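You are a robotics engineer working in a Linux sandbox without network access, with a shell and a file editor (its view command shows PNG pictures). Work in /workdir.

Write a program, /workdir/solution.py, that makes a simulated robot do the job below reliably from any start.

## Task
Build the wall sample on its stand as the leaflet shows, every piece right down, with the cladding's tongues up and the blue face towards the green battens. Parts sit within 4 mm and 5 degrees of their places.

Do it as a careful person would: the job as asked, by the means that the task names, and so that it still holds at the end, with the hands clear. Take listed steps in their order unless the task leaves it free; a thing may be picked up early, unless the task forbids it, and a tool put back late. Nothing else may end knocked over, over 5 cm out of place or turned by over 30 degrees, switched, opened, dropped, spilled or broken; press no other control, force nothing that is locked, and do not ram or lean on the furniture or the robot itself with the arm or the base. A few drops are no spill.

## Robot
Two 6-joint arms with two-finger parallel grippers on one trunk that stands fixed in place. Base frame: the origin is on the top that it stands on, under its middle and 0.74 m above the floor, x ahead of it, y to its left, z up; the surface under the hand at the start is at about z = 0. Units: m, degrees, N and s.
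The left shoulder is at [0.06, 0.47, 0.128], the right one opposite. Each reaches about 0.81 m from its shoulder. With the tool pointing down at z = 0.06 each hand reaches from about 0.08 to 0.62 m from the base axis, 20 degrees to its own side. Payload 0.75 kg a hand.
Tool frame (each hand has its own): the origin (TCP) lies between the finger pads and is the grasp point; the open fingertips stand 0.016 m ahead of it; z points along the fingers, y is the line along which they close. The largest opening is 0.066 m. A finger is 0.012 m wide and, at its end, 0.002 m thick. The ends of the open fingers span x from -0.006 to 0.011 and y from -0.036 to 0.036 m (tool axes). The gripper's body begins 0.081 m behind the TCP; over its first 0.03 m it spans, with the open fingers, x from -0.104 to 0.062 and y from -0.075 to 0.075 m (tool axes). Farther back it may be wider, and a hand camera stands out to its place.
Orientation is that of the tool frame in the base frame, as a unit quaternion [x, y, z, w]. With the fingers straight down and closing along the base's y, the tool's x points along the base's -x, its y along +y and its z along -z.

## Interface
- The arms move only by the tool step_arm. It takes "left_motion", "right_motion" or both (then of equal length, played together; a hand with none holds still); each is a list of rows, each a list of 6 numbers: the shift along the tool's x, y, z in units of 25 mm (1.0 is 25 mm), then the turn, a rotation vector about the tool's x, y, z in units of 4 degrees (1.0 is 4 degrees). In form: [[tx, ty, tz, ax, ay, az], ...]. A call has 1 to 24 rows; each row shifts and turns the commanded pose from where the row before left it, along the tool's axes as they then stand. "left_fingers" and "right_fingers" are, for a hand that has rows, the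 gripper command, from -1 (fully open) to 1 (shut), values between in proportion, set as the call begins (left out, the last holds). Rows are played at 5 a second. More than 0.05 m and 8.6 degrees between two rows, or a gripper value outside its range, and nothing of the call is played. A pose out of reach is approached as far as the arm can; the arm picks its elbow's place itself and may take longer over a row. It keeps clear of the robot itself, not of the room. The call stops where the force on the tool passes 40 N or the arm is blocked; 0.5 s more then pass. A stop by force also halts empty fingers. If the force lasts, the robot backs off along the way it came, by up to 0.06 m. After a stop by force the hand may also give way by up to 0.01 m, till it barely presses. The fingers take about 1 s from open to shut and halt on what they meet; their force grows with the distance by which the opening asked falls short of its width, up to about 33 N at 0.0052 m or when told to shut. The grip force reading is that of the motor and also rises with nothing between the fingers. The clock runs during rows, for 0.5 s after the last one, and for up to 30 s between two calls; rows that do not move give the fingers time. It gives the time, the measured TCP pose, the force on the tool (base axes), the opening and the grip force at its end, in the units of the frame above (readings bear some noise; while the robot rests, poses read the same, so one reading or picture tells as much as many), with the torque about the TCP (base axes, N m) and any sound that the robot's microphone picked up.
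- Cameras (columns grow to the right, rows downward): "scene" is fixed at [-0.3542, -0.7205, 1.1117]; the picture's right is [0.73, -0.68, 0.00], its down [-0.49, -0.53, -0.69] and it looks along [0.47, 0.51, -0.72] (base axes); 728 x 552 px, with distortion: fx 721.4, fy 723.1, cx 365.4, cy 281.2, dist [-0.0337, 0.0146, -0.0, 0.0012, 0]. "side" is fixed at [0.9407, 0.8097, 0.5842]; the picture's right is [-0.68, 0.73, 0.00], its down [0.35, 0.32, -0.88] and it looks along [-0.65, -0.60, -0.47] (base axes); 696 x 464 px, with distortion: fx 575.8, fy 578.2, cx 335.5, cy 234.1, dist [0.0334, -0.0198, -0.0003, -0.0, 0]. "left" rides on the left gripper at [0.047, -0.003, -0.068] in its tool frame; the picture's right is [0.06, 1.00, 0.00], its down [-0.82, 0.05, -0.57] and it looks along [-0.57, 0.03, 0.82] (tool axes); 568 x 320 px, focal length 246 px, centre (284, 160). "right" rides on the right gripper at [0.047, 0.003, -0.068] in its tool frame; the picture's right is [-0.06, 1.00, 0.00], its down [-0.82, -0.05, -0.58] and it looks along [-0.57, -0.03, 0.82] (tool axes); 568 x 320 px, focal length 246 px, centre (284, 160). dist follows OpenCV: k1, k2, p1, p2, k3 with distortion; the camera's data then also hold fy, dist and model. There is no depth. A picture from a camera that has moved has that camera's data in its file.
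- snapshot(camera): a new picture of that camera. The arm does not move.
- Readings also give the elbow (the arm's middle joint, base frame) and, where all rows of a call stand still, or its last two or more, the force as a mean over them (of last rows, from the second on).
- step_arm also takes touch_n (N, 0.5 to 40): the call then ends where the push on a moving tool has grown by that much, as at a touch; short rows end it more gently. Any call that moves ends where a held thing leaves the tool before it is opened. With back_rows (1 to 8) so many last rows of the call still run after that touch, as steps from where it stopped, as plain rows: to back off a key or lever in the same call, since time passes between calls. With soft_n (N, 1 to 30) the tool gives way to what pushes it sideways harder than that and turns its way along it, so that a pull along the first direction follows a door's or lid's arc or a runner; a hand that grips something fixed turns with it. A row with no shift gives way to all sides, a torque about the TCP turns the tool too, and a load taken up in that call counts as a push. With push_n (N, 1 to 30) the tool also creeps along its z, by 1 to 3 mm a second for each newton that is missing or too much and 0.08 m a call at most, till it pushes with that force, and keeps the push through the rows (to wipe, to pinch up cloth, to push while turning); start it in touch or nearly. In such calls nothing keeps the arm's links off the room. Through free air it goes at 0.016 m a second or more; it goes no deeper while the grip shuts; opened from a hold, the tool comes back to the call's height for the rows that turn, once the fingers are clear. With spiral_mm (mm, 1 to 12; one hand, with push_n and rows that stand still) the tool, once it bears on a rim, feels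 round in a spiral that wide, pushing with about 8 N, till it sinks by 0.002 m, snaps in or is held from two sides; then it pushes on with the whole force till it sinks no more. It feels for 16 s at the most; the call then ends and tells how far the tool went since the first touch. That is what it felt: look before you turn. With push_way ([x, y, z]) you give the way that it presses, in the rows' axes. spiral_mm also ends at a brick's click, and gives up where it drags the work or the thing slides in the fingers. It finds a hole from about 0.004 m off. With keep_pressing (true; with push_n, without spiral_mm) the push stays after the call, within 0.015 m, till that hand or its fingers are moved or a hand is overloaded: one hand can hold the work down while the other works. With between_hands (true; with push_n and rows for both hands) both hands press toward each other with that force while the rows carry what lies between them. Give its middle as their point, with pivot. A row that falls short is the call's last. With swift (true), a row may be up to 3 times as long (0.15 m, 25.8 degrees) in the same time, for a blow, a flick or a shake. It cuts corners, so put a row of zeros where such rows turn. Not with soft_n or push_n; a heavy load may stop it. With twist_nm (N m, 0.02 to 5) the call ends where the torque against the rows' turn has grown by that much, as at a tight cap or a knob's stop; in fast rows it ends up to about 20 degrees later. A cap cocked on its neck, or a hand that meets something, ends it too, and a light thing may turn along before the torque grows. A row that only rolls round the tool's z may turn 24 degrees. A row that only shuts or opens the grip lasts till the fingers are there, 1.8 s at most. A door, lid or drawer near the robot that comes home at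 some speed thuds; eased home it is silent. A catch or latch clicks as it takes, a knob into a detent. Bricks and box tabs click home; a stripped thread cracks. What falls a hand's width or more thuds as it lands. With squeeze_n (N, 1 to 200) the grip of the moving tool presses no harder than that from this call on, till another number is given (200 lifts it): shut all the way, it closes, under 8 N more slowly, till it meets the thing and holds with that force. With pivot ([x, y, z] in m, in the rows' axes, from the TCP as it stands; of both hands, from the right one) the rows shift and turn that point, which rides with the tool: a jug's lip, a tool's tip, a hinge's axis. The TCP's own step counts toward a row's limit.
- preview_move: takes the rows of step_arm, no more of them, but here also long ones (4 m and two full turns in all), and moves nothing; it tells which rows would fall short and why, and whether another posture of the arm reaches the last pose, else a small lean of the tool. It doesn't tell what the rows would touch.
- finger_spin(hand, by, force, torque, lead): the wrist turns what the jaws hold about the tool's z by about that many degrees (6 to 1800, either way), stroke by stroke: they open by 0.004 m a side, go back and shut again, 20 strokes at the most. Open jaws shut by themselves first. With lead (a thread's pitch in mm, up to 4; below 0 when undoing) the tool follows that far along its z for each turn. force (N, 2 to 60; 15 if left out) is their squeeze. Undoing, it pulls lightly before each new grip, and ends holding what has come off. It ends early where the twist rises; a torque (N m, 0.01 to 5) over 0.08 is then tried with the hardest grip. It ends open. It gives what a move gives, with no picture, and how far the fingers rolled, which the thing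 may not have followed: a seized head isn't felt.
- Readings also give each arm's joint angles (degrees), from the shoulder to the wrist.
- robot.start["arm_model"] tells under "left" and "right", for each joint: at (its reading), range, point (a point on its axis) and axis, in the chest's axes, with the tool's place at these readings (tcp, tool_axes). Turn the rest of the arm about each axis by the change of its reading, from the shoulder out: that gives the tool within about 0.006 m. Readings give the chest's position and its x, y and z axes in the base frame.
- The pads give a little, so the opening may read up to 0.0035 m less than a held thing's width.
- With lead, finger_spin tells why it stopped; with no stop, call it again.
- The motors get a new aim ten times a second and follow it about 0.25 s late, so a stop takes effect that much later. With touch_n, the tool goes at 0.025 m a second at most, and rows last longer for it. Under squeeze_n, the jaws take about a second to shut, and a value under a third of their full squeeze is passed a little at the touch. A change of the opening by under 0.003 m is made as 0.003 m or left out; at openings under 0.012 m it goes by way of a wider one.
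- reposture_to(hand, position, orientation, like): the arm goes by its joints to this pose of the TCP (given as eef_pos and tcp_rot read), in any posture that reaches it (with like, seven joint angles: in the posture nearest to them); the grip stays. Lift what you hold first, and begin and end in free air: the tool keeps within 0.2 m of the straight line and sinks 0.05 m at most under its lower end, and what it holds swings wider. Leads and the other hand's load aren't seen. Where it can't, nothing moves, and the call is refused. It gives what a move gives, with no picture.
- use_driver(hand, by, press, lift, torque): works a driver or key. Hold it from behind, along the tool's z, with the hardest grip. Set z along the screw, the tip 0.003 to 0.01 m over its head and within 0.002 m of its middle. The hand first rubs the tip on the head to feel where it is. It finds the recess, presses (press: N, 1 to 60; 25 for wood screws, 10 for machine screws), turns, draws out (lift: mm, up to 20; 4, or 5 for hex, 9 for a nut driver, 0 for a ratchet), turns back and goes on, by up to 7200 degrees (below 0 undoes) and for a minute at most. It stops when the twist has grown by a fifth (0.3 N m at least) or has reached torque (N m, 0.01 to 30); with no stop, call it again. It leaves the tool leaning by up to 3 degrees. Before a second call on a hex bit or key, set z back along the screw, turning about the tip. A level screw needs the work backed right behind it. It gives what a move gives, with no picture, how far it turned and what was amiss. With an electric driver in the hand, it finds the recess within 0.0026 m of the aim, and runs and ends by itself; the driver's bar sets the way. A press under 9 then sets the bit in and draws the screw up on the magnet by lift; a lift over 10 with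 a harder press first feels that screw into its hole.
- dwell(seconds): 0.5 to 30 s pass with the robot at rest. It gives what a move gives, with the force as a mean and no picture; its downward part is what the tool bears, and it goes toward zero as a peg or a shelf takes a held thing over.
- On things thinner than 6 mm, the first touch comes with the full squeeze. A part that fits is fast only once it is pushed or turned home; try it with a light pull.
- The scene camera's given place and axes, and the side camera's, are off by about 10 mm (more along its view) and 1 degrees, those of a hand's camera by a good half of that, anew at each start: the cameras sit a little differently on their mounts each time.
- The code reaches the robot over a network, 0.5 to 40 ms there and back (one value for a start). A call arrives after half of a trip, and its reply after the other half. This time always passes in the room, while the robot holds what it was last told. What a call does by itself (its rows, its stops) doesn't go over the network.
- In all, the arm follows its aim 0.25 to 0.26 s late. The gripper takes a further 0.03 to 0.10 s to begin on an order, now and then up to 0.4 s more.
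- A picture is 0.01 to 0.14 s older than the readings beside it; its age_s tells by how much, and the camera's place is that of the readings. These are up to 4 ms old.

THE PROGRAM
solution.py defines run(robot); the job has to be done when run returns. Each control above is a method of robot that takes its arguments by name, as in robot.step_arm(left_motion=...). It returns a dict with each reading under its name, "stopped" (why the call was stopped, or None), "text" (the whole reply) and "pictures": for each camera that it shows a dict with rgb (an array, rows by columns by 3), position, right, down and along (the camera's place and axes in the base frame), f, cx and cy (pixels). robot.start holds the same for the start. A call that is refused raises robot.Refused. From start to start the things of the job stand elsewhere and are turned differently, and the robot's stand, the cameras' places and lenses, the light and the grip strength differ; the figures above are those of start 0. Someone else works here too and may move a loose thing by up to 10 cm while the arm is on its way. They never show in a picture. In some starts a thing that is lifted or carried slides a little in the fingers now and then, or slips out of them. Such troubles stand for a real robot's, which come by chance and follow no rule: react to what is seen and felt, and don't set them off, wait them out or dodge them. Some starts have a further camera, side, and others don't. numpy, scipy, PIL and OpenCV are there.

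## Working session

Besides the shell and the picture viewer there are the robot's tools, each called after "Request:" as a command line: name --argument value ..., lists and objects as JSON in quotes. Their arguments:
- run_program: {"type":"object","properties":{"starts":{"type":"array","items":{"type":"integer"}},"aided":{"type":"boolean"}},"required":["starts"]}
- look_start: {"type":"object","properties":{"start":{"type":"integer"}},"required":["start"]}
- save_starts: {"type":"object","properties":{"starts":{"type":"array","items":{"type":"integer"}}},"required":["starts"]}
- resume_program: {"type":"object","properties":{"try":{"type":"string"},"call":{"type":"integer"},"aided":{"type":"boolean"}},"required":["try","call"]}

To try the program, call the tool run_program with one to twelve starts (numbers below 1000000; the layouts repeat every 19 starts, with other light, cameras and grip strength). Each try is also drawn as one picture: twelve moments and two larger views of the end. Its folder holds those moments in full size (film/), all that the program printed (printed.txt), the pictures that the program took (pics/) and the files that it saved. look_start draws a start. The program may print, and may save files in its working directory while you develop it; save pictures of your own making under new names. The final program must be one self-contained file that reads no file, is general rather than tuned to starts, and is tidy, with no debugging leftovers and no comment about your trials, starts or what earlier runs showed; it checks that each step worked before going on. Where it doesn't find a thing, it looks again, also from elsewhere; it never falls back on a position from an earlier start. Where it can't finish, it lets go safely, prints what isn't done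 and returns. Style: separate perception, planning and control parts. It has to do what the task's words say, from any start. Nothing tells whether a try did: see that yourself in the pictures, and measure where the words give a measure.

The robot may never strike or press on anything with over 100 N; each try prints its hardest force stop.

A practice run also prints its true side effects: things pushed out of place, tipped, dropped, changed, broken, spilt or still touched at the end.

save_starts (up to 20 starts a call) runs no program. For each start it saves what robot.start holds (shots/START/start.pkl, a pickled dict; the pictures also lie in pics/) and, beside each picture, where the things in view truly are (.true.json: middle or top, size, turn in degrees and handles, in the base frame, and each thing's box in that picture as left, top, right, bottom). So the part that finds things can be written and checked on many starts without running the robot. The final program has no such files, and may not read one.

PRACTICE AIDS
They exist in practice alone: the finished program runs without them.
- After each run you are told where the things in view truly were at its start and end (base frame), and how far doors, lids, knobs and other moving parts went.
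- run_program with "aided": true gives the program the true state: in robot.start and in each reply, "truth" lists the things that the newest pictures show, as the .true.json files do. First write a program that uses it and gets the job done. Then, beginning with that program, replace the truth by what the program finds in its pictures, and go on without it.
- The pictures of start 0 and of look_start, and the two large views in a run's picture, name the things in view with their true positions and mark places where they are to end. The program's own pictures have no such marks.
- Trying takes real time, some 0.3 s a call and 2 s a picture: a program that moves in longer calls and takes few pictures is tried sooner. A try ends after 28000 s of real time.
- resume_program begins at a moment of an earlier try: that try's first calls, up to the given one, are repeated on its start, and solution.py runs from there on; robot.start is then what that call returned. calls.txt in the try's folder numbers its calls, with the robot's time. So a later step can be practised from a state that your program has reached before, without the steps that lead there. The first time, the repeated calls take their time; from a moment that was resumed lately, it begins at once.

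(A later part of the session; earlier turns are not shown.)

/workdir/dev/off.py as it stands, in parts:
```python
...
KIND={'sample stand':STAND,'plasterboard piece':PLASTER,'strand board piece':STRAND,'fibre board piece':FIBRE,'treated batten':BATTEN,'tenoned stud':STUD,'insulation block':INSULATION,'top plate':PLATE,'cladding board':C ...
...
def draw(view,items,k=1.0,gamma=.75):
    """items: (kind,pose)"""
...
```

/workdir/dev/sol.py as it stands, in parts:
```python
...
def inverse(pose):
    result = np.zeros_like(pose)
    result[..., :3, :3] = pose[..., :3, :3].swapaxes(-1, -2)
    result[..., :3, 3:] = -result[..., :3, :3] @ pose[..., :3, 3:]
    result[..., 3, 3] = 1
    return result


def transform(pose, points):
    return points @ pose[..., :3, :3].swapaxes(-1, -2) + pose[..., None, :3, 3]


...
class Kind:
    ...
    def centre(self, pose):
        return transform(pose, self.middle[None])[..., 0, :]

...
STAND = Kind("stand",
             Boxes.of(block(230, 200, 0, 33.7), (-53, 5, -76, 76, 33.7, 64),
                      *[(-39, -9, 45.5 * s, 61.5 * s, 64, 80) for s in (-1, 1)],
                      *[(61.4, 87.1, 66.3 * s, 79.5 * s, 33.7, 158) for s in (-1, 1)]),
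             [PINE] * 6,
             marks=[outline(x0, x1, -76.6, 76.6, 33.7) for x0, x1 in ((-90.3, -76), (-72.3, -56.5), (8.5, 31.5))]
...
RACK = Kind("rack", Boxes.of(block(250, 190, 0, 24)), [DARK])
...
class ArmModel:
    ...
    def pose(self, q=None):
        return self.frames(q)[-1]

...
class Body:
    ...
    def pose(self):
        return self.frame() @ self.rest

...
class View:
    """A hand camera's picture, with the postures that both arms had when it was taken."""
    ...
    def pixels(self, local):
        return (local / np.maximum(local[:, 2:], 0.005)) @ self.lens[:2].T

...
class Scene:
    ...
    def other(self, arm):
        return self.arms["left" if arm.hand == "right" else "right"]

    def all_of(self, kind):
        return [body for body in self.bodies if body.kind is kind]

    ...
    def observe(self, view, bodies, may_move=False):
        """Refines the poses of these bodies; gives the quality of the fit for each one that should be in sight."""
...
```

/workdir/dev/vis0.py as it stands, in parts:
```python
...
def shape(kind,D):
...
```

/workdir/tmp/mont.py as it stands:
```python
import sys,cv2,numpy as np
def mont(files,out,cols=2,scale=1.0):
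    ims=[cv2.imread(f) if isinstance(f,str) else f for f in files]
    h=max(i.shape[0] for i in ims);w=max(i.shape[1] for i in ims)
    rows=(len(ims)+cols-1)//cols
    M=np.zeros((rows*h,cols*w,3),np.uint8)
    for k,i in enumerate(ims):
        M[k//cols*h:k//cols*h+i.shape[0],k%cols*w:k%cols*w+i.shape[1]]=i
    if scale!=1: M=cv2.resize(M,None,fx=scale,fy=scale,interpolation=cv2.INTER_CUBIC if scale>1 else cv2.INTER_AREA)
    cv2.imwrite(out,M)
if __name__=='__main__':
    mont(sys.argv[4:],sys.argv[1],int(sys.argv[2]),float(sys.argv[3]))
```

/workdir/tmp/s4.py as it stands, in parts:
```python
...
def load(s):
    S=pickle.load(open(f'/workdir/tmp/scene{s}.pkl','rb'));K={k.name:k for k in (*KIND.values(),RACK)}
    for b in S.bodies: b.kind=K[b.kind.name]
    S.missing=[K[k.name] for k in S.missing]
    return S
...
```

```bash
cd /workdir; grep -n "search" runs/014_start16/trace.txt | head -3; awk '$1>=64' runs/014_start16/trace.txt | head -150 | cut -c1-190
```

```text
34:  62  147 search 28
35:  62  202 search -> missing []
  64  229  fingers -> 28.5 reads 29.0 force 0.1
  66  236  follow -> l  n1 e[ 0.7  2.3 -3.6] dq[ 2  0  6  4 -4  2] F[-4  5 -2] q[-38   0  94  -6  91 126] play[22 25 32 20 10 30]
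  67  239  follow -> l  n1 e[ 0.4  1.4 -1.2] dq[ 2  2  0  0  2 -1] F[ 7 -6  2] q[-44   0 101  -6  85 132] play[22 28 32 20 10 30]
  68  240   see l plaste n49 q 0.73/0.74 d [ 0.4  0.5  0.3 -0.  -0.2 -0.2] err[-1.  -0.5 -0.1] yaw-0.1 tilt 0.5/0
  68  240   see l fibre  n24 q 0.88/0.88 d [ 0.5  0.1  0.3  0.  -0.1  0. ] err[-0.8 -0.4  0.1] yaw-0.1 tilt 0.2/0
  68  240   see l strand n19 q 0.61/0.62 d [ 0.5  0.   0.1  0.  -0.   0. ] err[-0.6 -0.4 -0.3] yaw0.1 tilt 0.4/0
  69  241  follow -> l  n2 e[-0.3 -1.   2.1] dq[-3 -1 -3  2  3  2] F[2 0 4]
  70  243   see l plaste n56 q 0.65/0.68 d [ 0.   0.2  0.1  0.  -0.   0.1] err[-1.1 -0.7 -0. ] yaw-0.0 tilt 0.4/0
  71  244  follow -> l  n1 e[-0.7 -0.5  0.4] dq[-2  0  0  2  1 -1] F[ 3 -2  3]
  72  245  follow -> lT n1 e[-1.1 -0.8  0.6] dq[-1 -2  1 -3 -1  1] F[ 1 -2  3]
  73  246  follow -> lT n1 e[ 0.3  0.2 -0.2] dq[-1  1 -1  2  2  2] F[ 0 -1  4]
  74  248  follow -> lT n1 e[ 0.4 -0.2  1.6] dq[ 0  0 -4  1  4  0] F[ 0 -1  3]
  75  249   see l plaste n62 q 0.77/0.78 d [-0.2  0.1  0.1  0.1  0.   0. ] err[-0.9 -0.7  0.1] yaw0.0 tilt 0.3/0
  76  250  fingers -> 0.0 reads 12.0 force 32.9
  76  250  grip -> slid [-0.5  0.   0.5 -0.  -0.2 -0. ]
  76  250  back_off 
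  77  252   follow -> lT n1 e[-0.3  0.3 -5.3] dq[ 1  6  3 -1 -4  0] F[ 1 -2 -9]
  78  255   follow -> l  n6 e[ 0.2  1.1 -5.3] dq[ 1  5  4  1 -1 -3] F[ 1  1 -7]
  79  256   see l stand  n55 q 0.78/0.79 d [-0.2 -0.7 -0.6 -0.1  0.1 -0.1] 
  79  256   see l plaste n31 q 0.75/0.77 d [ 0.   1.  -0.   0.5 -0.3  0.3] err[-1.6 -0.1  1.5] yaw0.6 tilt 0.6/1
  79  256 insert 
  80  261  follow -> l  n1 e[-1.4  0.8  0.3] dq[-2 -3  2  0  0 -1] F[ 2  1 -6] q[-57 -21  93  -8 109 124] play[27 33 38 17 11 24]
  81  265  follow -> l  n1 e[ 0.1  1.1 -0.2] dq[-3  0  0  5  3  2] F[ -1   8 -10] q[-73  -8  73  -7 108  94] play[27 33 38 15 12 24]
  82  269  follow -> l  n1 e[ 0.2 -1.1  0.3] dq[ 0  2 -4 -1  2 -2] F[ 0 -1  2] q[-70  15  81  -9  87  93] play[27 33 39 15 12 24]
  82  269  post_observer 
  83  270   fingers -> 66.0 reads 66.0 force 0.1
  85  281   follow -> r  n1 e[ 3.4 -2.8 -5.2] dq[ -5   2   2 -10  -3   6] F[2 0 2] q[ 43  -9 123  75  51  84] play[16 25 26 20 16 26]
  86  283   see l stand  n101 q 0.54/0.57 d [ 0.2  0.7  0.9  0.1 -0.1  0.2] 
  86  283   see l plaste n30 q 0.41/0.77 d [-1.7  0.2 -1.1  0.4  0.5  0.1] err[-1.3 -1.5  1.5] yaw0.2 tilt 0.7/1
  87  284   see r stand  n263 q 0.59/0.60 d [-0.4 -0.8  0.5  0.   0.1  0. ] 
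  87  284   see r plaste n46 q 0.79/0.82 d [ 0.  -0.8  0.1 -1.1  0.  -0.1] err[-1.  -0.2  1. ] yaw0.1 tilt 1.1/1
  88  286  follow -> l  n1 e[ 1.  -0.5 -5.6] dq[ 1  5  3  1 -5  0] F[  6 -11   1]
  89  288  follow -> l  n2 e[-0.7  0.1  1.3] dq[-2 -1 -1  3  2 -3] F[ 2 -8  1]
  90  289   see r stand  n246 q 0.62/0.63 d [ 0.  -0.1  0.2  0.   0.1  0. ] 
  90  289   see r plaste n56 q 0.76/0.79 d [ 0.4 -0.5  1.2 -0.1 -0.1  0.1] err[-1.  -0.3  0.3] yaw0.0 tilt 0.3/0
  91  291  follow -> lT n1 e[-1.2 -0.7  3.7] dq[-3 -4 -1  2  0  0] F[ 0 -3  5]
  92  292   see r stand  n232 q 0.60/0.60 d [-0.  -0.   0.1  0.   0.   0. ] 
  92  292   see r plaste n54 q 0.78/0.78 d [ 0.  -0.   0.5 -0.   0.1  0. ] err[-0.7  0.4  0.1] yaw0.8 tilt 0.5/1
  93  294  follow -> lT n1 e[-0.3 -0.5  2. ] dq[ 0  0 -4 -1  3  2] F[-5 10 -5]
  94  295  follow -> l  n1 e[ 0.3 -1.   2. ] dq[ 0  0 -4  0  2  2] F[-1 -1  1]
  95  297  follow -> l  n1 e[ 0.2 -0.6  1.7] dq[ 0  0 -4  0  3  1] F[ 2 -3  2]
  96  299  follow -> l  n1 e[-0.2 -0.5  1.5] dq[ 0  0 -3 -1  2  1] F[ 2 -4  1]
  97  300  follow -> l  n1 e[ 0.9 -0.4 -0.3] dq[ 0  1 -1  1 -1  1] F[ 2 -6  1]
  98  301   see r stand  n244 q 0.62/0.63 d [-0.2  0.   0.  -0.   0.  -0. ] 
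  98  301   see r plaste n54 q 0.69/0.68 d [-0.3  0.2  0.2  0.1  0.2  0. ] err[-0.3  0.2  0.9] yaw-0.1 tilt 0.2/1
  99  303  follow -> l  n1 e[ 0.8 -0.5 -0.2] dq[ 0  2 -2  2  1 -1] F[ 2 -6 -1]
 100  305  follow -> l  n1 e[-0.7 -0.4 -0.5] dq[ 0  1 -1 -2  1  0] F[  2 -10   0]
 101  306  follow -> l  n1 e[ 0.   0.2 -1.4] dq[ 0  1  1  0 -1  1] F[  4 -11   1]
 102  308   see r stand  n244 q 0.63/0.64 d [-0.  0.  0.  0.  0.  0.] 
 102  308   see r plaste n54 q 0.71/0.68 d [ 0.   0.2  0.1  0.   0.1 -0. ] err[-0.2  0.3  0.7] yaw-0.1 tilt 0.2/0
 103  310  follow -> lT n1 e[0.1 0.8 2.1] dq[ 0 -2 -2  0  4  2] F[ 0 -1  3]
 104  311   see r stand  n244 q 0.63/0.63 d [-0.  -0.1  0.   0.   0.  -0. ] 
 104  311   see r plaste n37 q 0.74/0.74 d [ 0.2 -0.2  0.1  0.  -0.  -0. ] err[-0.6  0.3  0.2] yaw-0.2 tilt 0.0/0
 105  313  follow -> lT n1 e[-0.3  0.6  2.1] dq[ 0 -3  1 -1  1  0] F[-1 -1  2]
 106  315   see r stand  n244 q 0.63/0.63 d [ 0.  0. -0.  0.  0. -0.] 
 106  315   see r plaste n35 q 0.74/0.75 d [ 0.1  0.5 -0.1  0.3  0.   0.1] err[-0.3 -0.1  0.9] yaw0.1 tilt 0.3/0
 107  317  follow -> lT n1 e[-0.4  0.2  2.4] dq[-1 -3  0  2  1 -3] F[-1  0  3]
 108  318   see r stand  n244 q 0.63/0.63 d [-0.1  0.1 -0.   0.   0.  -0. ] 
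 108  318   see r plaste n30 q 0.74/0.75 d [0.  0.2 0.1 0.1 0.  0. ] err[ 0.  -0.   0.5] yaw0.1 tilt 0.4/0
 108  318  press 
 109  320   follow -> lT n1 e[0.2 0.2 4.5] dq[ 0 -5 -1  1  2 -3] F[ 1 -4  9]
 110  321   follow -> lT n1 e[-0.2  0.3  0.2] dq[0 0 0 0 1 0] F[-1  8 -4]
 111  322   see r stand  n244 q 0.63/0.63 d [ 0.1 -0.1 -0.  -0.   0.  -0. ] 
 111  322   see r plaste n30 q 0.74/0.75 d [ 0.1 -0.2  0.  -0.2  0.  -0. ] err[-0.2  0.3  0.7] yaw0.2 tilt 0.3/0
 111  322  let_go 
 112  324   fingers -> 19.5 reads 19.9 force 0.1
 112  324  back_off 
 113  325   follow -> lT n1 e[-0.4  0.1 -0.7] dq[ 0  1  1 -1  0 -3] F[ 0 -1 -5]
 114  327   follow -> l  n3 e[-0.6  0.7 -0.9] dq[ 0 -1  4 -1 -2  0] F[ 0  0 -5]
 114  327 seat plasterboard
 116  329  find_released 
 116  329    see l stand  n127 q 0.64/0.64 d [ 0.6  0.3  0.2  0.1 -0.1  0. ] 
 116  329    see r stand  n231 q 0.61/0.62 d [ 0.  -0.1  0.  -0.   0.  -0. ] 
 116  330    see l plaste n49 q 0.80 d [ 0.  -0.   0.2  0.  -0.1 -0.1] err[-0.2  0.1  0.8] yaw-0.1 tilt 0.6/0
 116  330    see r plaste n51 q 0.68 d [ 0.1  0.1 -0.2  0.   0.   0. ] err[-0.   0.2  0.6] yaw-0.0 tilt 0.5/0
 116  330  find_released -> merit 0.58 off [ 0.5 -0.   0.6 -0.1 -0.5 -0. ] err[-0.   0.2  0.6] yaw-0.0 tilt 0.5/0
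 116  330 seat -> True
 116  330 next_move -> strand board left w15 lean14 cost4 at[285.7 278.9 156.9] grasp[  0.   0. 150.] 
 116  330 take 
 117  336  follow -> r  n1 e[-1.1  0.2 -4.6] dq[-17  -2  10  14  -2 -14] F[ 1  2 -5] q[-22 -35  96   1 115  -1] play[13 25 27 23 16 24]
 118  338  fingers -> 31.0 reads 30.9 force 0.2
 119  340  follow -> l  n1 e[-0.9  0.6  0.6] dq[-1 -3  2  0 -1 -3] F[ 2 -9  4] q[-67  -4  89  -3  94  97] play[27 40 43 16 16 31]
 120  342  follow -> l  n1 e[-0.7 -1.6  0.6] dq[ 3  0 -1 -9 -1  5] F[ 4 -6  3] q[-45 -19 114   8  76 129] play[27 40 43 16 16 31]
 121  343   see l rack   n15 q 0.60/0.60 d [ 0.   0.3  0.   0.  -0.  -0. ] 
 121  343   see l fibre  n32 q 0.86/0.87 d [-0.  -0.3 -0.  -0.   0.  -0. ] err[-0.6  0.2  0.1] yaw-0.1 tilt 0.2/0
 121  343   see l strand n59 q 0.77/0.77 d [ 0.1  0.   0.  -0.2  0.1 -0.1] err[-0.1  0.6 -0.6] yaw-0.1 tilt 0.4/0
 122  345  follow -> l  n2 e[-0.3 -0.1  0.2] dq[ 1 -1  1 -2 -1  3] F[1 0 5]
 123  346   see l strand n66 q 0.76/0.76 d [ 0.2 -0.1 -0.  -0.   0.  -0. ] err[ 0.   0.5 -0.6] yaw-0.1 tilt 0.4/0
 124  347  follow -> lT n1 e[-0.  -0.2  0.2] dq[ 1 -1  0 -3 -1  4] F[2 0 4]
 125  349  follow -> lT n1 e[1.1 0.5 0.9] dq[ 2 -1 -1  0 -1  0] F[1 0 4]
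 126  350  follow -> lT n1 e[-0.1  1.  -0.1] dq[ 1 -3  3  0 -2 -3] F[2 0 3]
 127  352   see l strand n69 q 0.76/0.76 d [-0.   0.1 -0.1  0.   0.   0. ] err[ 0.1  0.6 -0.6] yaw-0.1 tilt 0.3/0
 128  353  fingers -> 0.0 reads 14.6 force 33.0
 128  353  grip -> slid [ 1.   0.  -1.4 -0.   0.1  0. ]
 128  353  back_off 
 129  355   follow -> lT n1 e[-0.7  0.  -1.4] dq[-1  2  1  0  1 -2] F[ 1 -1 -8]
 130  360   follow -> l  n12 e[-0.4  0.2 -1.8] dq[ 0  1  2 -1  2 -2] F[ -6   4 -11]
 131  361   see l stand  n82 q 0.68/0.72 d [ 0.5  0.6 -0.1 -0.  -0.   0.1] 
 131  361   see l strand n36 q 0.77/0.81 d [-1.2  1.4  0.2  0.3  0.7 -0.3] err[-2.  -0.9  0.2] yaw0.1 tilt 1.0/1
 131  361 insert 
 132  367  follow -> l  n1 e[-1.8  1.2  0.9] dq[-6 -3  1  6  1 -3] F[ 0  2 -8] q[-55 -17  72  -2 110  39] play[28 40 44 17 15 33]
 133  372  follow -> l  n1 e[ 2.3 -2.4 -1.4] dq[  0  13 -18   2  10  -1] F[ -4  14 -12] q[-64  19  46 -22 107 -79] play[28 40 44 17 16 33]
 134  378  follow -> l  n1 e[ 0.7 -0.8 -1.5] dq[ 0  0  2  2 -4  0] F[ 2 -1  2] q[-68  25  52 -16 104 -89] play[28 40 43 16 16 33]
 134  378  post_observer 
 135  379   fingers -> 66.0 reads 66.0 force 0.1
 137  391   follow -> r  n1 e[ 3.1 -3.1 -6.1] dq[-4  4  1 -9  0  2] F[-12  -6  -2] q[ 22  32  67  76 112  75] play[14 25 27 25 16 24]
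 138  392   see l stand  n84 q 0.73/0.74 d [-0.   0.1  0.4  0.1 -0.1 -0.3] 
 138  392   see l strand n26 q 0.09/0.58 d [-1.9  0.2  0.9  0.1  0.4 -0.1] err[-0.5  2.7  3.5] yaw0.3 tilt 0.4/1
 139  393   see r stand  n189 q 0.61/0.61 d [ 0.3 -1.9  0.5 -0.3  0.   0.2] 
 139  393   see r strand n49 q 0.65/0.65 d [ 0.5 -6.3 -2.5 -1.6 -0.2  0.5] err[-0.6 -0.3  0.5] yaw0.7 tilt 1.2/1
 140  395  follow -> l  n1 e[-0.3  0.2  0.6] dq[-1  3 -6  0  6  0] F[-4 10 -6]
 141  398  follow -> l  n3 e[ 0.8 -1.5 -5. ] dq[-1  8 -2  3  0  1] F[  6 -15   1]
 142  402  follow -> l  n1 e[-1.1  0.1 -1. ] dq[ 0 -1  3 -4 -2 -3] F[  6 -15   2]
 143  403  follow -> l  n1 e[ 0.5  1.3 -0.8] dq[ 0 -2  3  2 -1  1] F[ 1 -1 -6]
 144  405  follow -> l  n1 e[-0.8 -0.1  0.9] dq[ 0 -1  0 -3  1 -1] F[-3  8 -7]
 145  406   see r stand  n190 q 0.61/0.61 d [ 0.   0.1  0.2 -0.   0.   0. ] 
 145  406   see r strand n58 q 0.61/0.62 d [ 0.7  1.2  1.5  0.3 -0.2  0. ] err[-0.9 -0.6 -0.3] yaw0.1 tilt 0.2/0
 146  408  follow -> lT n1 e[ 0.1 -0.5 -0.7] dq[ 0 -1  3  0 -4  1] F[ 2 -6  2]
 147  410   see r stand  n190 q 0.61/0.61 d [ 0.1  0.  -0.  -0.  -0.   0. ] 
 147  410   see r strand n59 q 0.58/0.58 d [ 0.8 -0.   0.1  0.  -0.3  0. ] err[-0.1 -0.2 -0.3] yaw0.0 tilt 0.5/0
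 148  412  follow -> lT n1 e[0.4 0.1 1.5] dq[ 1 -2  1 -1 -2  1] F[-2  2 -1]
 149  413   see r stand  n189 q 0.61/0.61 d [-0. -0. -0. -0. -0.  0.] 
 149  413   see r strand n47 q 0.58/0.58 d [-0.2 -0.1  0.1 -0.   0.   0.1] err[-0.1 -0.1  0.7] yaw0.1 tilt 0.3/0
 150  415  follow -> lT n1 e[1.3 0.4 2.2] dq[ 2 -1 -3  0  3 -2] F[-2  3 -1]
 151  416   see r stand  n189 q 0.61/0.61 d [-0. -0.  0. -0. -0. -0.] 
 151  416   see r strand n46 q 0.60/0.60 d [-0.1 -0.4  0.1 -0.1 -0.   0.1] err[-0.8 -0.3  0. ] yaw0.3 tilt 0.1/0
 152  418  follow -> lT n1 e[ 0.6  0.5 -0.3] dq[ 1 -1  3  0 -2 -1] F[ 4 -6  2]
 153  419   see r stand  n190 q 0.61/0.61 d [ 0. -0.  0. -0. -0. -0.] 
 153  419   see r strand n44 q 0.56/0.56 d [-0.3 -0.   0.1  0.   0.   0.1] err[-0.5 -1.   0.3] yaw0.3 tilt 0.0/0
 154  421  follow -> l  n1 e[0.1 0.5 1. ] dq[ 0 -2  1  0  0 -3] F[-4  8 -5]
 155  422  follow -> l  n1 e[0.1 0.4 2.2] dq[ 0 -2 -1  0  1  0] F[-4 11 -7]
 156  424   see r stand  n191 q 0.61/0.61 d [ 0.1  0.   0.  -0.  -0.  -0. ] 
 156  424   see r strand n45 q 0.57/0.57 d [-0.2  0.2 -0.   0.   0.1 -0. ] err[-1.  -0.1  0.6] yaw1.0 tilt 0.1/0
 157  426  follow -> lT n1 e[0.1 0.3 2.5] dq[ 0 -3  0  0  0  2] F[ 2 -5  4]
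 158  428   see r stand  n191 q 0.60/0.60 d [-0. -0.  0. -0.  0.  0.] 
 158  428   see r strand n43 q 0.55/0.54 d [-0.1  0.6 -0.1  0.2  0.1  0. ] err[-0.5  0.1 -0. ] yaw0.9 tilt 0.4/1
 159  430  follow -> lT n1 e[-1.5 -0.8  4. ] dq[-2 -2 -5 -1  4 -2] F[ 0 -1  1]
 160  431   see r stand  n190 q 0.61/0.61 d [-0.   0.1  0.  -0.   0.   0. ] 
 160  431   see r strand n40 q 0.47/0.48 d [-0.2  1.4  0.4  0.6  0.1  0.1] err[ 0.2 -0.7 -0.1] yaw0.0 tilt 0.5/1
 161  433  follow -> lT n1 e[-0.1  0.  -1. ] dq[ 0  1  0 -1  1  2] F[-1  2 -7]
 162  434   see r stand  n190 q 0.61/0.60 d [ 0.1  0.1  0.  -0.   0.  -0. ] 
 162  434   see r strand n44 q 0.54/0.54 d [-0.3  0.6 -0.2  0.2  0.1  0.1] err[-1.2 -0.4  0.3] yaw-0.1 tilt 0.2/0
 163  436  follow -> lT n1 e[0.1 0.5 0.7] dq[ 1  0  0 -3  2  1] F[  5 -11   0]
 164  437   see r stand  n190 q 0.60/0.60 d [-0.  0.  0. -0.  0.  0.] 
 164  437   see r strand n42 q 0.55/0.55 d [-0.   0.2  0.2  0.1  0.1  0.1] err[-1.2 -0.5  0.4] yaw0.1 tilt 0.2/0
 165  439  follow -> lT n1 e[-0.2  0.5  3.2] dq[ 0 -2 -3 -1  5 -1] F[ 1 -1  3]
 166  440   see r stand  n190 q 0.61/0.61 d [-0.1 -0.  -0.  -0.   0.   0. ] 
 166  440   see r strand n38 q 0.54/0.54 d [-0.1  0.2  0.1  0.1  0.1  0. ] err[-0.2 -0.7  0.8] yaw0.1 tilt 0.1/0
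 167  442  follow -> lT n1 e[-0.4  0.6  2.7] dq[ 0 -3 -1  1  2  0] F[1 1 2]
 168  443   see r stand  n190 q 0.60/0.60 d [ 0.1 -0.  -0.  -0.  -0.   0. ] 
```

```bash
cd /workdir && grep -n "next_move\|PRINT\|seat" runs/014_start16/trace.txt | cut -c1-170 | head -40; awk '$1>=196 && $1<=275' runs/014_start16/trace.txt | grep -v "see r stand\|see l stand" | cut -c1-150
```

```text
36:  62  203 next_move -> plasterboard left w12 lean7 cost2 at[285.2 218.8 119.4] grasp[  0.   0. 113.] 
108: 114  327 seat plasterboard
115: 116  330 seat -> True
116: 116  330 next_move -> strand board left w15 lean14 cost4 at[285.7 278.9 156.9] grasp[  0.   0. 150.] 
200: 174  454 seat strand board
207: 176  456 seat -> True
208: 176  460 next_move -> cladding board right w19 lean14 cost3 at[ 278.6 -200.5   33.3] grasp[  0. -32.  33.] 
348: 279  666 PRINT Trying the cladding board again: it does not go in.
368: 294  722 next_move -> cladding board right w19 lean14 cost3 at[ 469.4 -561.1   33. ] grasp[  0. -32.  33.] 
492: 386  898 seat cladding board
499: 388  900 seat -> True
500: 388  902 next_move -> cladding board right w19 lean7 cost2 at[ 236.5 -252.1   33.3] grasp[ 0.  0. 33.] 
648: 492 1117 PRINT Trying the cladding board again: it does not go in.
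669: 507 1166 next_move -> cladding board right w19 lean7 cost1 at[ 475.2 -499.3   33. ] grasp[ 0.  0. 33.] 
783: 588 1306 seat cladding board
811: 606 1338 seat -> True
812: 606 1339 next_move -> cladding board right w19 lean8 cost3 at[ 394.4 -242.4   32.4] grasp[ 0. 32. 33.] 
958: 715 1539 PRINT Trying the cladding board again: it does not go in.
980: 730 1574 next_move -> cladding board right w19 lean7 cost1 at[ 464.5 -435.7   33. ] grasp[ 0.  0. 33.] 
1142: 851 1795 PRINT Trying the cladding board again: it does not go in.
1164: 866 1836 next_move -> cladding board right w19 lean0 cost1 at[ 471.4 -517.7   33. ] grasp[ 0.  0. 33.] 
1315: 975 2033 PRINT Trying the cladding board again: it does not go in.
1337: 989 2067 next_move -> cladding board right w19 lean0 cost1 at[ 478.1 -352.9   33. ] grasp[ 0.  0. 33.] 
1447:1070 2214 PRINT Trying the cladding board again: it does not go in.
1471:1086 2254 next_move -> cladding board right w19 lean0 cost1 at[ 446.7 -370.1   33.1] grasp[ 0.  0. 33.] 
1621:1192 2445 PRINT Trying the cladding board again: it does not go in.
1643:1208 2493 next_move -> cladding board right w19 lean0 cost1 at[ 489.  -416.2   33. ] grasp[ 0.  0. 33.] 
1778:1305 2669 PRINT Trying the cladding board again: it does not go in.
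1802:1320 2704 next_move -> cladding board right w19 lean0 cost1 at[ 426.2 -284.9   33. ] grasp[ 0.  0. 33.] 
1931:1414 2866 PRINT Trying the cladding board again: it does not go in.
1953:1427 2900 next_move -> cladding board right w19 lean0 cost1 at[ 461.8 -367.2   33. ] grasp[ 0.  0. 33.] 
2111:1541 3089 PRINT Trying the cladding board again: it does not go in.
2132:1555 3126 next_move -> cladding board right w19 lean0 cost1 at[ 487.9 -496.4   33. ] grasp[ 0.  0. 33.] 
2280:1662 3322 PRINT Trying the cladding board again: it does not go in.
2300:1675 3362 PRINT Not done, as the cladding board could not be fitted. Still to be fitted: cladding board, batten, batten, fibre board, insulation block, stud, stud, t
 196  503  follow -> r  n1 e[-1.8 -0.7 -0.3] dq[ 3 -4  4 -1 -1 -1] F[-1  1 -6] q[ 53 -22 100  -1  97  39] play[17 32 32 12 15 25]
 198  515  follow -> r  n1 e[3.1 0.8 0.8] dq[-2  2 -5 -4  0  3] F[-3 -8 -3] q[  65   10   80   15   96 -127] play[17 32 32 12 15 25]
 198  515  post_observer 
 199  516   fingers -> 66.0 reads 66.0 force 0.0
 202  529   follow -> l  n1 e[ 1.6 -0.8 -9.1] dq[-2  8 -1  8  4 -1] F[-10  11  -8] q[ -44   24   50  -46   90 -155] play[27 44 41 12 11 32]
 203  530   see r claddi n55 q 0.23/0.32 d [ 0.  -0.1 -0.   0.  -0.   0. ] err[ 0.4 -1.6  0.2] yaw0.6 tilt 0.8/0
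 204  532   see l claddi n64 q 0.67/0.68 d [ 0.2 -0.9 -1.8 -1.4 -0.6 -0.1] err[ 0.4 -1.7 -1.2] yaw0.4 tilt 0.7/0
 205  534  follow -> r  n1 e[ 0.6  1.  -3. ] dq[ 1  8 -4 -1  4  1] F[ 5 12  2]
 206  535  follow -> r  n2 e[-0.4  0.1 -2.1] dq[1 2 1 0 0 1] F[ 5 12  2]
 207  537  follow -> r  n1 e[-0.5 -0.  -1.4] dq[ 0  2  1  1  0 -1] F[ 0  1 -6]
 208  539  follow -> r  n1 e[-0.2  0.2 -0.4] dq[ 0  1  0  0  0 -1] F[-1  0 -6]
 209  540   see l claddi n56 q 0.67/0.68 d [ 0.5  0.5 -0.1  0.  -0.1 -0.2] err[-0.5 -1.7 -0.5] yaw-0.0 tilt 0.2/1
 210  542  follow -> rT n1 e[ 0.8 -0.   3.3] dq[-1 -3 -3 -1  2  0] F[3 6 8]
 211  543   see l claddi n52 q 0.69/0.69 d [ 0.1 -0.3 -0.2 -0.1 -0.  -0.1] err[-0.1 -1.3 -0.4] yaw-0.2 tilt 0.3/1
 212  545  follow -> rT n1 e[ 0.2 -0.9 -0.3] dq[ 0 -1  2 -1  0 -1] F[-2 -8 -5]
 213  546  follow -> r  n1 e[ 0.2 -0.7 -0.2] dq[ 0 -1  1 -1  0  0] F[ 0 -5 -4]
 214  548  follow -> r  n1 e[ 0.2 -0.6 -0. ] dq[ 0 -1  1 -1  0  1] F[-3 -6 -5]
 215  549   see l claddi n55 q 0.69/0.69 d [ 0.2 -0.7 -0.2 -0.3 -0.  -0.2] err[ 0.3 -2.4 -1.1] yaw-0.3 tilt 0.2/1
 216  551  follow -> r  n1 e[-0.1  1.3  0.6] dq[-1  0 -1  3 -2 -2] F[-4 -9 -5]
 217  553  follow -> r  n1 e[ 0.7 -0.2  0.4] dq[-1  0 -1 -1  1 -1] F[1 1 1]
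 218  554   see l claddi n56 q 0.67/0.66 d [ 0.1  0.7  0.   0.3 -0.  -0. ] err[-0.4 -1.7 -0.5] yaw0.1 tilt 0.3/2
 219  556  follow -> r  n1 e[-0.7 -0.2 -0.4] dq[0 0 1 1 0 3] F[2 3 2]
 220  558  follow -> r  n1 e[ 0.   0.1 -0. ] dq[0 0 0 0 0 1] F[-3 -7 -4]
 221  560   see l claddi n55 q 0.68/0.69 d [ 0.1 -0.6 -0.1 -0.3 -0.  -0.1] err[-0.1 -1.6 -1.2] yaw-0.3 tilt 0.3/1
 222  562  follow -> rT n1 e[1.1 0.2 2.8] dq[ 0 -1 -5 -2  3  1] F[1 1 5]
 223  563   see l claddi n51 q 0.69/0.70 d [ 0.2 -0.2 -0.1 -0.1 -0.  -0. ] err[ 0.4 -2.2 -0.9] yaw-0.1 tilt 0.2/2
 224  565  follow -> rT n1 e[-0.3 -0.5  1.3] dq[ 1 -4  2 -1 -2 -2] F[1 1 6]
 225  565   see l claddi n46 q 0.26/0.64 d [ 0.  -0.6  4.9  3.   0.5 -0.5] err[ 0.3 -3.2 -0.2] yaw-0.2 tilt 3.4/8
 226  568  follow -> rT n2 e[-1.9 -0.5  1.3] dq[ 2 -4  3  0 -1 -3] F[-4 -9 -5]
 227  569  follow -> r  n1 e[-2.2 -0.8  1.2] dq[ 2 -5  4  0 -2 -3] F[-4 -7 -3]
 228  571  follow -> r  n1 e[-1.9 -0.3  1.5] dq[ 3 -1 -2  0  4 -1] F[ -6 -10  -4]
 229  573  follow -> r  n1 e[0.5 0.9 0.8] dq[-1  0 -2  3 -1 -2] F[0 0 2]
 230  574  follow -> r  n1 e[ 0.5 -0.7 -0.7] dq[ 0  0  1 -1  0  0] F[2 3 2]
 231  576   see l claddi n49 q 0.59/0.63 d [ 0.2  1.4 -0.4  0.8 -0.   0.2] err[ 0.1 -2.  -0.1] yaw-0.8 tilt 0.9/5
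 232  578  follow -> r  n1 e[-1.  -0.4 -0.2] dq[ 0 -1  2  2 -1  0] F[-4 -7 -4]
 233  579  follow -> r  n1 e[-0.8 -0.7  1.4] dq[ 0 -2  1  1  1  2] F[-6 -9 -5]
 234  581  follow -> r  n1 e[0.5 0.7 1. ] dq[ 0  0 -2 -1  0  0] F[-5 -9 -4]
 235  582  follow -> r  n1 e[0.7 1.2 0.2] dq[ 0  0 -1 -1 -3  0] F[0 3 3]
 236  583   see l claddi n50 q 0.64/0.64 d [ 0.2  0.4 -1.   0.5 -0.1  0.1] err[ 0.4 -1.8 -1.7] yaw0.1 tilt 0.9/4
 237  585  follow -> r  n1 e[-0.6  0.2  1.4] dq[ 1 -1 -2  0  2  0] F[ -5 -11  -4]
 238  587  follow -> r  n1 e[-0.5  0.3 -0.7] dq[ 1 -1  2  0 -3 -1] F[1 3 2]
 239  589  follow -> r  n1 e[-0.5 -0.1 -0.2] dq[ 1 -1  1  0 -1 -1] F[-5 -8 -4]
 240  590   see l claddi n50 q 0.63/0.68 d [ 0.1 -0.6 -0.9  0.1 -0.  -0.1] err[ 0.8 -3.1 -2. ] yaw0.0 tilt 0.1/3
 241  591  follow -> r  n1 e[-0.   0.   0.3] dq[ 0  0  0 -1  0  1] F[ -6 -10  -4]
 242  592   see l claddi n50 q 0.61/0.64 d [ 0.1  0.5 -0.7  0.2  0.   0.1] err[ 0.6 -2.4 -2.3] yaw0.0 tilt 0.3/3
 243  594  follow -> rT n1 e[ 1.6 -0.5  1.2] dq[-3 -1 -1  1  1 -1] F[0 0 3]
 244  595   see l claddi n44 q 0.64/0.68 d [-0.  -0.4 -0.4 -0.1  0.   0.1] err[ 1.1 -3.1 -3. ] yaw-0.1 tilt 0.2/3
 245  598  follow -> rT n1 e[ 1.  -0.9  2.3] dq[-1 -3 -1 -2  2  1] F[ 0 -2  5]
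 246  599   see l claddi n41 q 0.38/0.67 d [-0.  -1.2  1.9  3.3  0.2 -0.5] err[ 1.5 -4.8 -3.2] yaw-0.5 tilt 3.5/7
 247  602  follow -> rT n2 e[-0.9 -0.4 -0.1] dq[ 1 -3  4 -1 -3 -1] F[-5 -9 -4]
 247  602  post_observer 
 248  602   fingers -> 66.0 reads 66.0 force 0.1
 251  617   follow -> l  n1 e[ 2.2  0.5 -3.3] dq[ 3  2  3 -1 -1  2] F[ 6 -5  3] q[-46  10  66 -27  80 143] play[27 45 41 12 11 32]
 252  619   see l claddi n54 q 0.61/0.63 d [-1.4  6.6  5.4  2.5 -0.8  0.5] err[ 0.4 -1.5  0.6] yaw-0.3 tilt 2.8/4
 253  621  follow -> r  n1 e[-0.3  0.5 -0.2] dq[ 1  2 -3 -1  2  1] F[1 2 2]
 254  623   see l claddi n53 q 0.63/0.63 d [ 0.4 -0.7  0.  -0.2 -0.1 -0.2] err[ 0.  -0.9  1.7] yaw-0.1 tilt 0.4/1
 255  625  follow -> rT n1 e[-0.6 -0.7 -0. ] dq[ 0 -1  1  0  1  0] F[0 4 5]
 256  626   see l claddi n45 q 0.61/0.65 d [ 0.3  0.1  0.5  0.3  0.  -0.2] err[ 1.  -1.   0.7] yaw-0.1 tilt 0.2/3
 257  628  follow -> rT n1 e[-0.8 -1.1  2. ] dq[ 1 -3  1 -1  2  2] F[-1 -1  5]
 258  629   see l claddi n44 q 0.73/0.73 d [ 0.1 -0.4  0.1  0.1  0.  -0.1] err[ 1.2 -1.7  0.8] yaw-0.2 tilt 0.2/3
 259  632  follow -> rT n1 e[-1.2 -1.5  2.5] dq[ 0 -6  3  0  1  2] F[-1 -1  5]
 260  633   see l claddi n37 q 0.73/0.73 d [ 0.1 -0.  -0.2  0.1 -0.1 -0.2] err[ 1.3 -1.6  1.2] yaw-0.3 tilt 0.2/2
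 261  636  follow -> rT n1 e[-1.2 -1.6  3.2] dq[-1 -4  0  2  5  3] F[-2 -2  7]
 262  637   see l claddi n33 q 0.73/0.72 d [ 0.1  0.  -0.1  0.1 -0.  -0.1] err[ 1.4 -1.7  0. ] yaw-0.3 tilt 0.2/2
 263  639  follow -> rT n1 e[-1.1 -1.9  1.2] dq[-1 -3  3  3  3  1] F[-1  1  5]
 264  640   see l claddi n20 q 0.69/0.71 d [-0.1  0.1 -0.1  0.1 -0.  -0.1] err[ 1.4 -1.6  0.1] yaw-0.3 tilt 0.3/2
 265  642  follow -> rT n1 e[-1.1 -1.5  5.8] dq[ 0 -7 -1  1  7  5] F[-2 -2  9]
 266  643   see l claddi n19 q 0.69/0.69 d [-0.  -0.1 -0.2  0.  -0.  -0. ] err[ 1.3 -1.5  0. ] yaw-0.3 tilt 0.0/2
 267  646  follow -> rT n4 e[-0.6 -0.5 -1.6] dq[0 2 1 1 1 2] F[ 0  1 -5]
 268  648  follow -> r  n1 e[-0.   0.3 -0.6] dq[ 1  1  0 -2 -1  1] F[ 2  5 -3]
 269  649   see l claddi n51 q 0.64/0.65 d [ 0.1  0.1  0.1  0.2 -0.1 -0.2] err[ 0.6 -1.8  0.6] yaw-0.2 tilt 0.4/2
 270  651  follow -> rT n1 e[ 0.9 -0.2  3.1] dq[ 0 -2 -4 -2  3  1] F[0 1 6]
 271  652   see l claddi n47 q 0.62/0.63 d [ 0.  -0.5  0.  -0.1  0.  -0. ] err[ 1.2 -1.8  0.6] yaw-1.1 tilt 0.3/3
 272  654  follow -> rT n1 e[ 0.2  0.3 -0.5] dq[-1  0  2  2 -2  1] F[ -5 -10  -4]
 273  656  follow -> r  n1 e[ 0.4  0.1 -0.6] dq[-1  3 -2  1  3  1] F[-4 -5 -2]
 274  658   see l claddi n51 q 0.61/0.65 d [ 0.1  0.4 -0.2  0.1  0.1  0.1] err[ 0.9 -1.8  0.1] yaw-1.0 tilt 0.2/2
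 275  660  follow -> rT n1 e[ 1.9 -0.3  0.9] dq[-2  0 -2 -1  1 -1] F[3 4 5]
```

```bash
cd /workdir && cat > dev/st.py <<'EOF'
"""load saved moments of traced runs"""
import sys;sys.path[:0]=['/workdir/dev','/workdir/tmp']
from off import *
KK={k.name:k for k in (*KIND.values(),RACK)}
def moments(run): return sorted(int(os.path.basename(f)[:4]) for f in glob.glob(f'/workdir/runs/{run}/st/*.pkl'))
def moment(run,n):
    D=pickle.load(open(f'/workdir/runs/{run}/st/{n:04d}.pkl','rb'));S=D['scene']
    for b in S.bodies+S.lost: b.kind=KK[b.kind.name]
    S.missing=[KK[k.name] for k in S.missing];p=D['picture'];p['rgb']=cv2.imdecode(p['rgb'],1);a=S.arms[D['hand']]
    return S,View(p,a,S.other(a)),D
def held(S): return next((b for b in S.bodies if isinstance(b.carrier,ArmModel)),None)
def crop(S,v,body,k=4,size=(200,130),raw=False,D=None):
    o=draw(v,[] if raw else [(b.kind,b.pose()) for b in S.bodies],k);c=v.pixels(transform(inverse(v.camera),body.kind.centre(body.pose())[None]))[0]
    x=int(np.clip(c[0]-size[0]/2,0,v.image.shape[1]-size[0])*k);y=int(np.clip(c[1]-size[1]/2,0,v.image.shape[0]-size[1])*k)
    return o[y:y+int(size[1]*k),x:x+int(size[0]*k)]
EOF
cat > tmp/v1.py <<'EOF'
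import sys;sys.path[:0]=['/workdir/dev']
from st import *
run=sys.argv[1];ims=[]
for n in map(int,sys.argv[2:]):
    S,v,D=moment(run,n);b=held(S) or S.all_of(STAND)[0];S.observe(v,[*S.all_of(STAND),b],True)
    own=b.carrier is v.arm
    ims+=[crop(S,v,b,*((1.6,(500,320)) if own else (4,(200,128))),raw=r) for r in (True,False)]
mont(ims,'tmp/a.png',2)
EOF
python3 tmp/v1.py 014_start16 203 209 225
```

```text
(no output)
```

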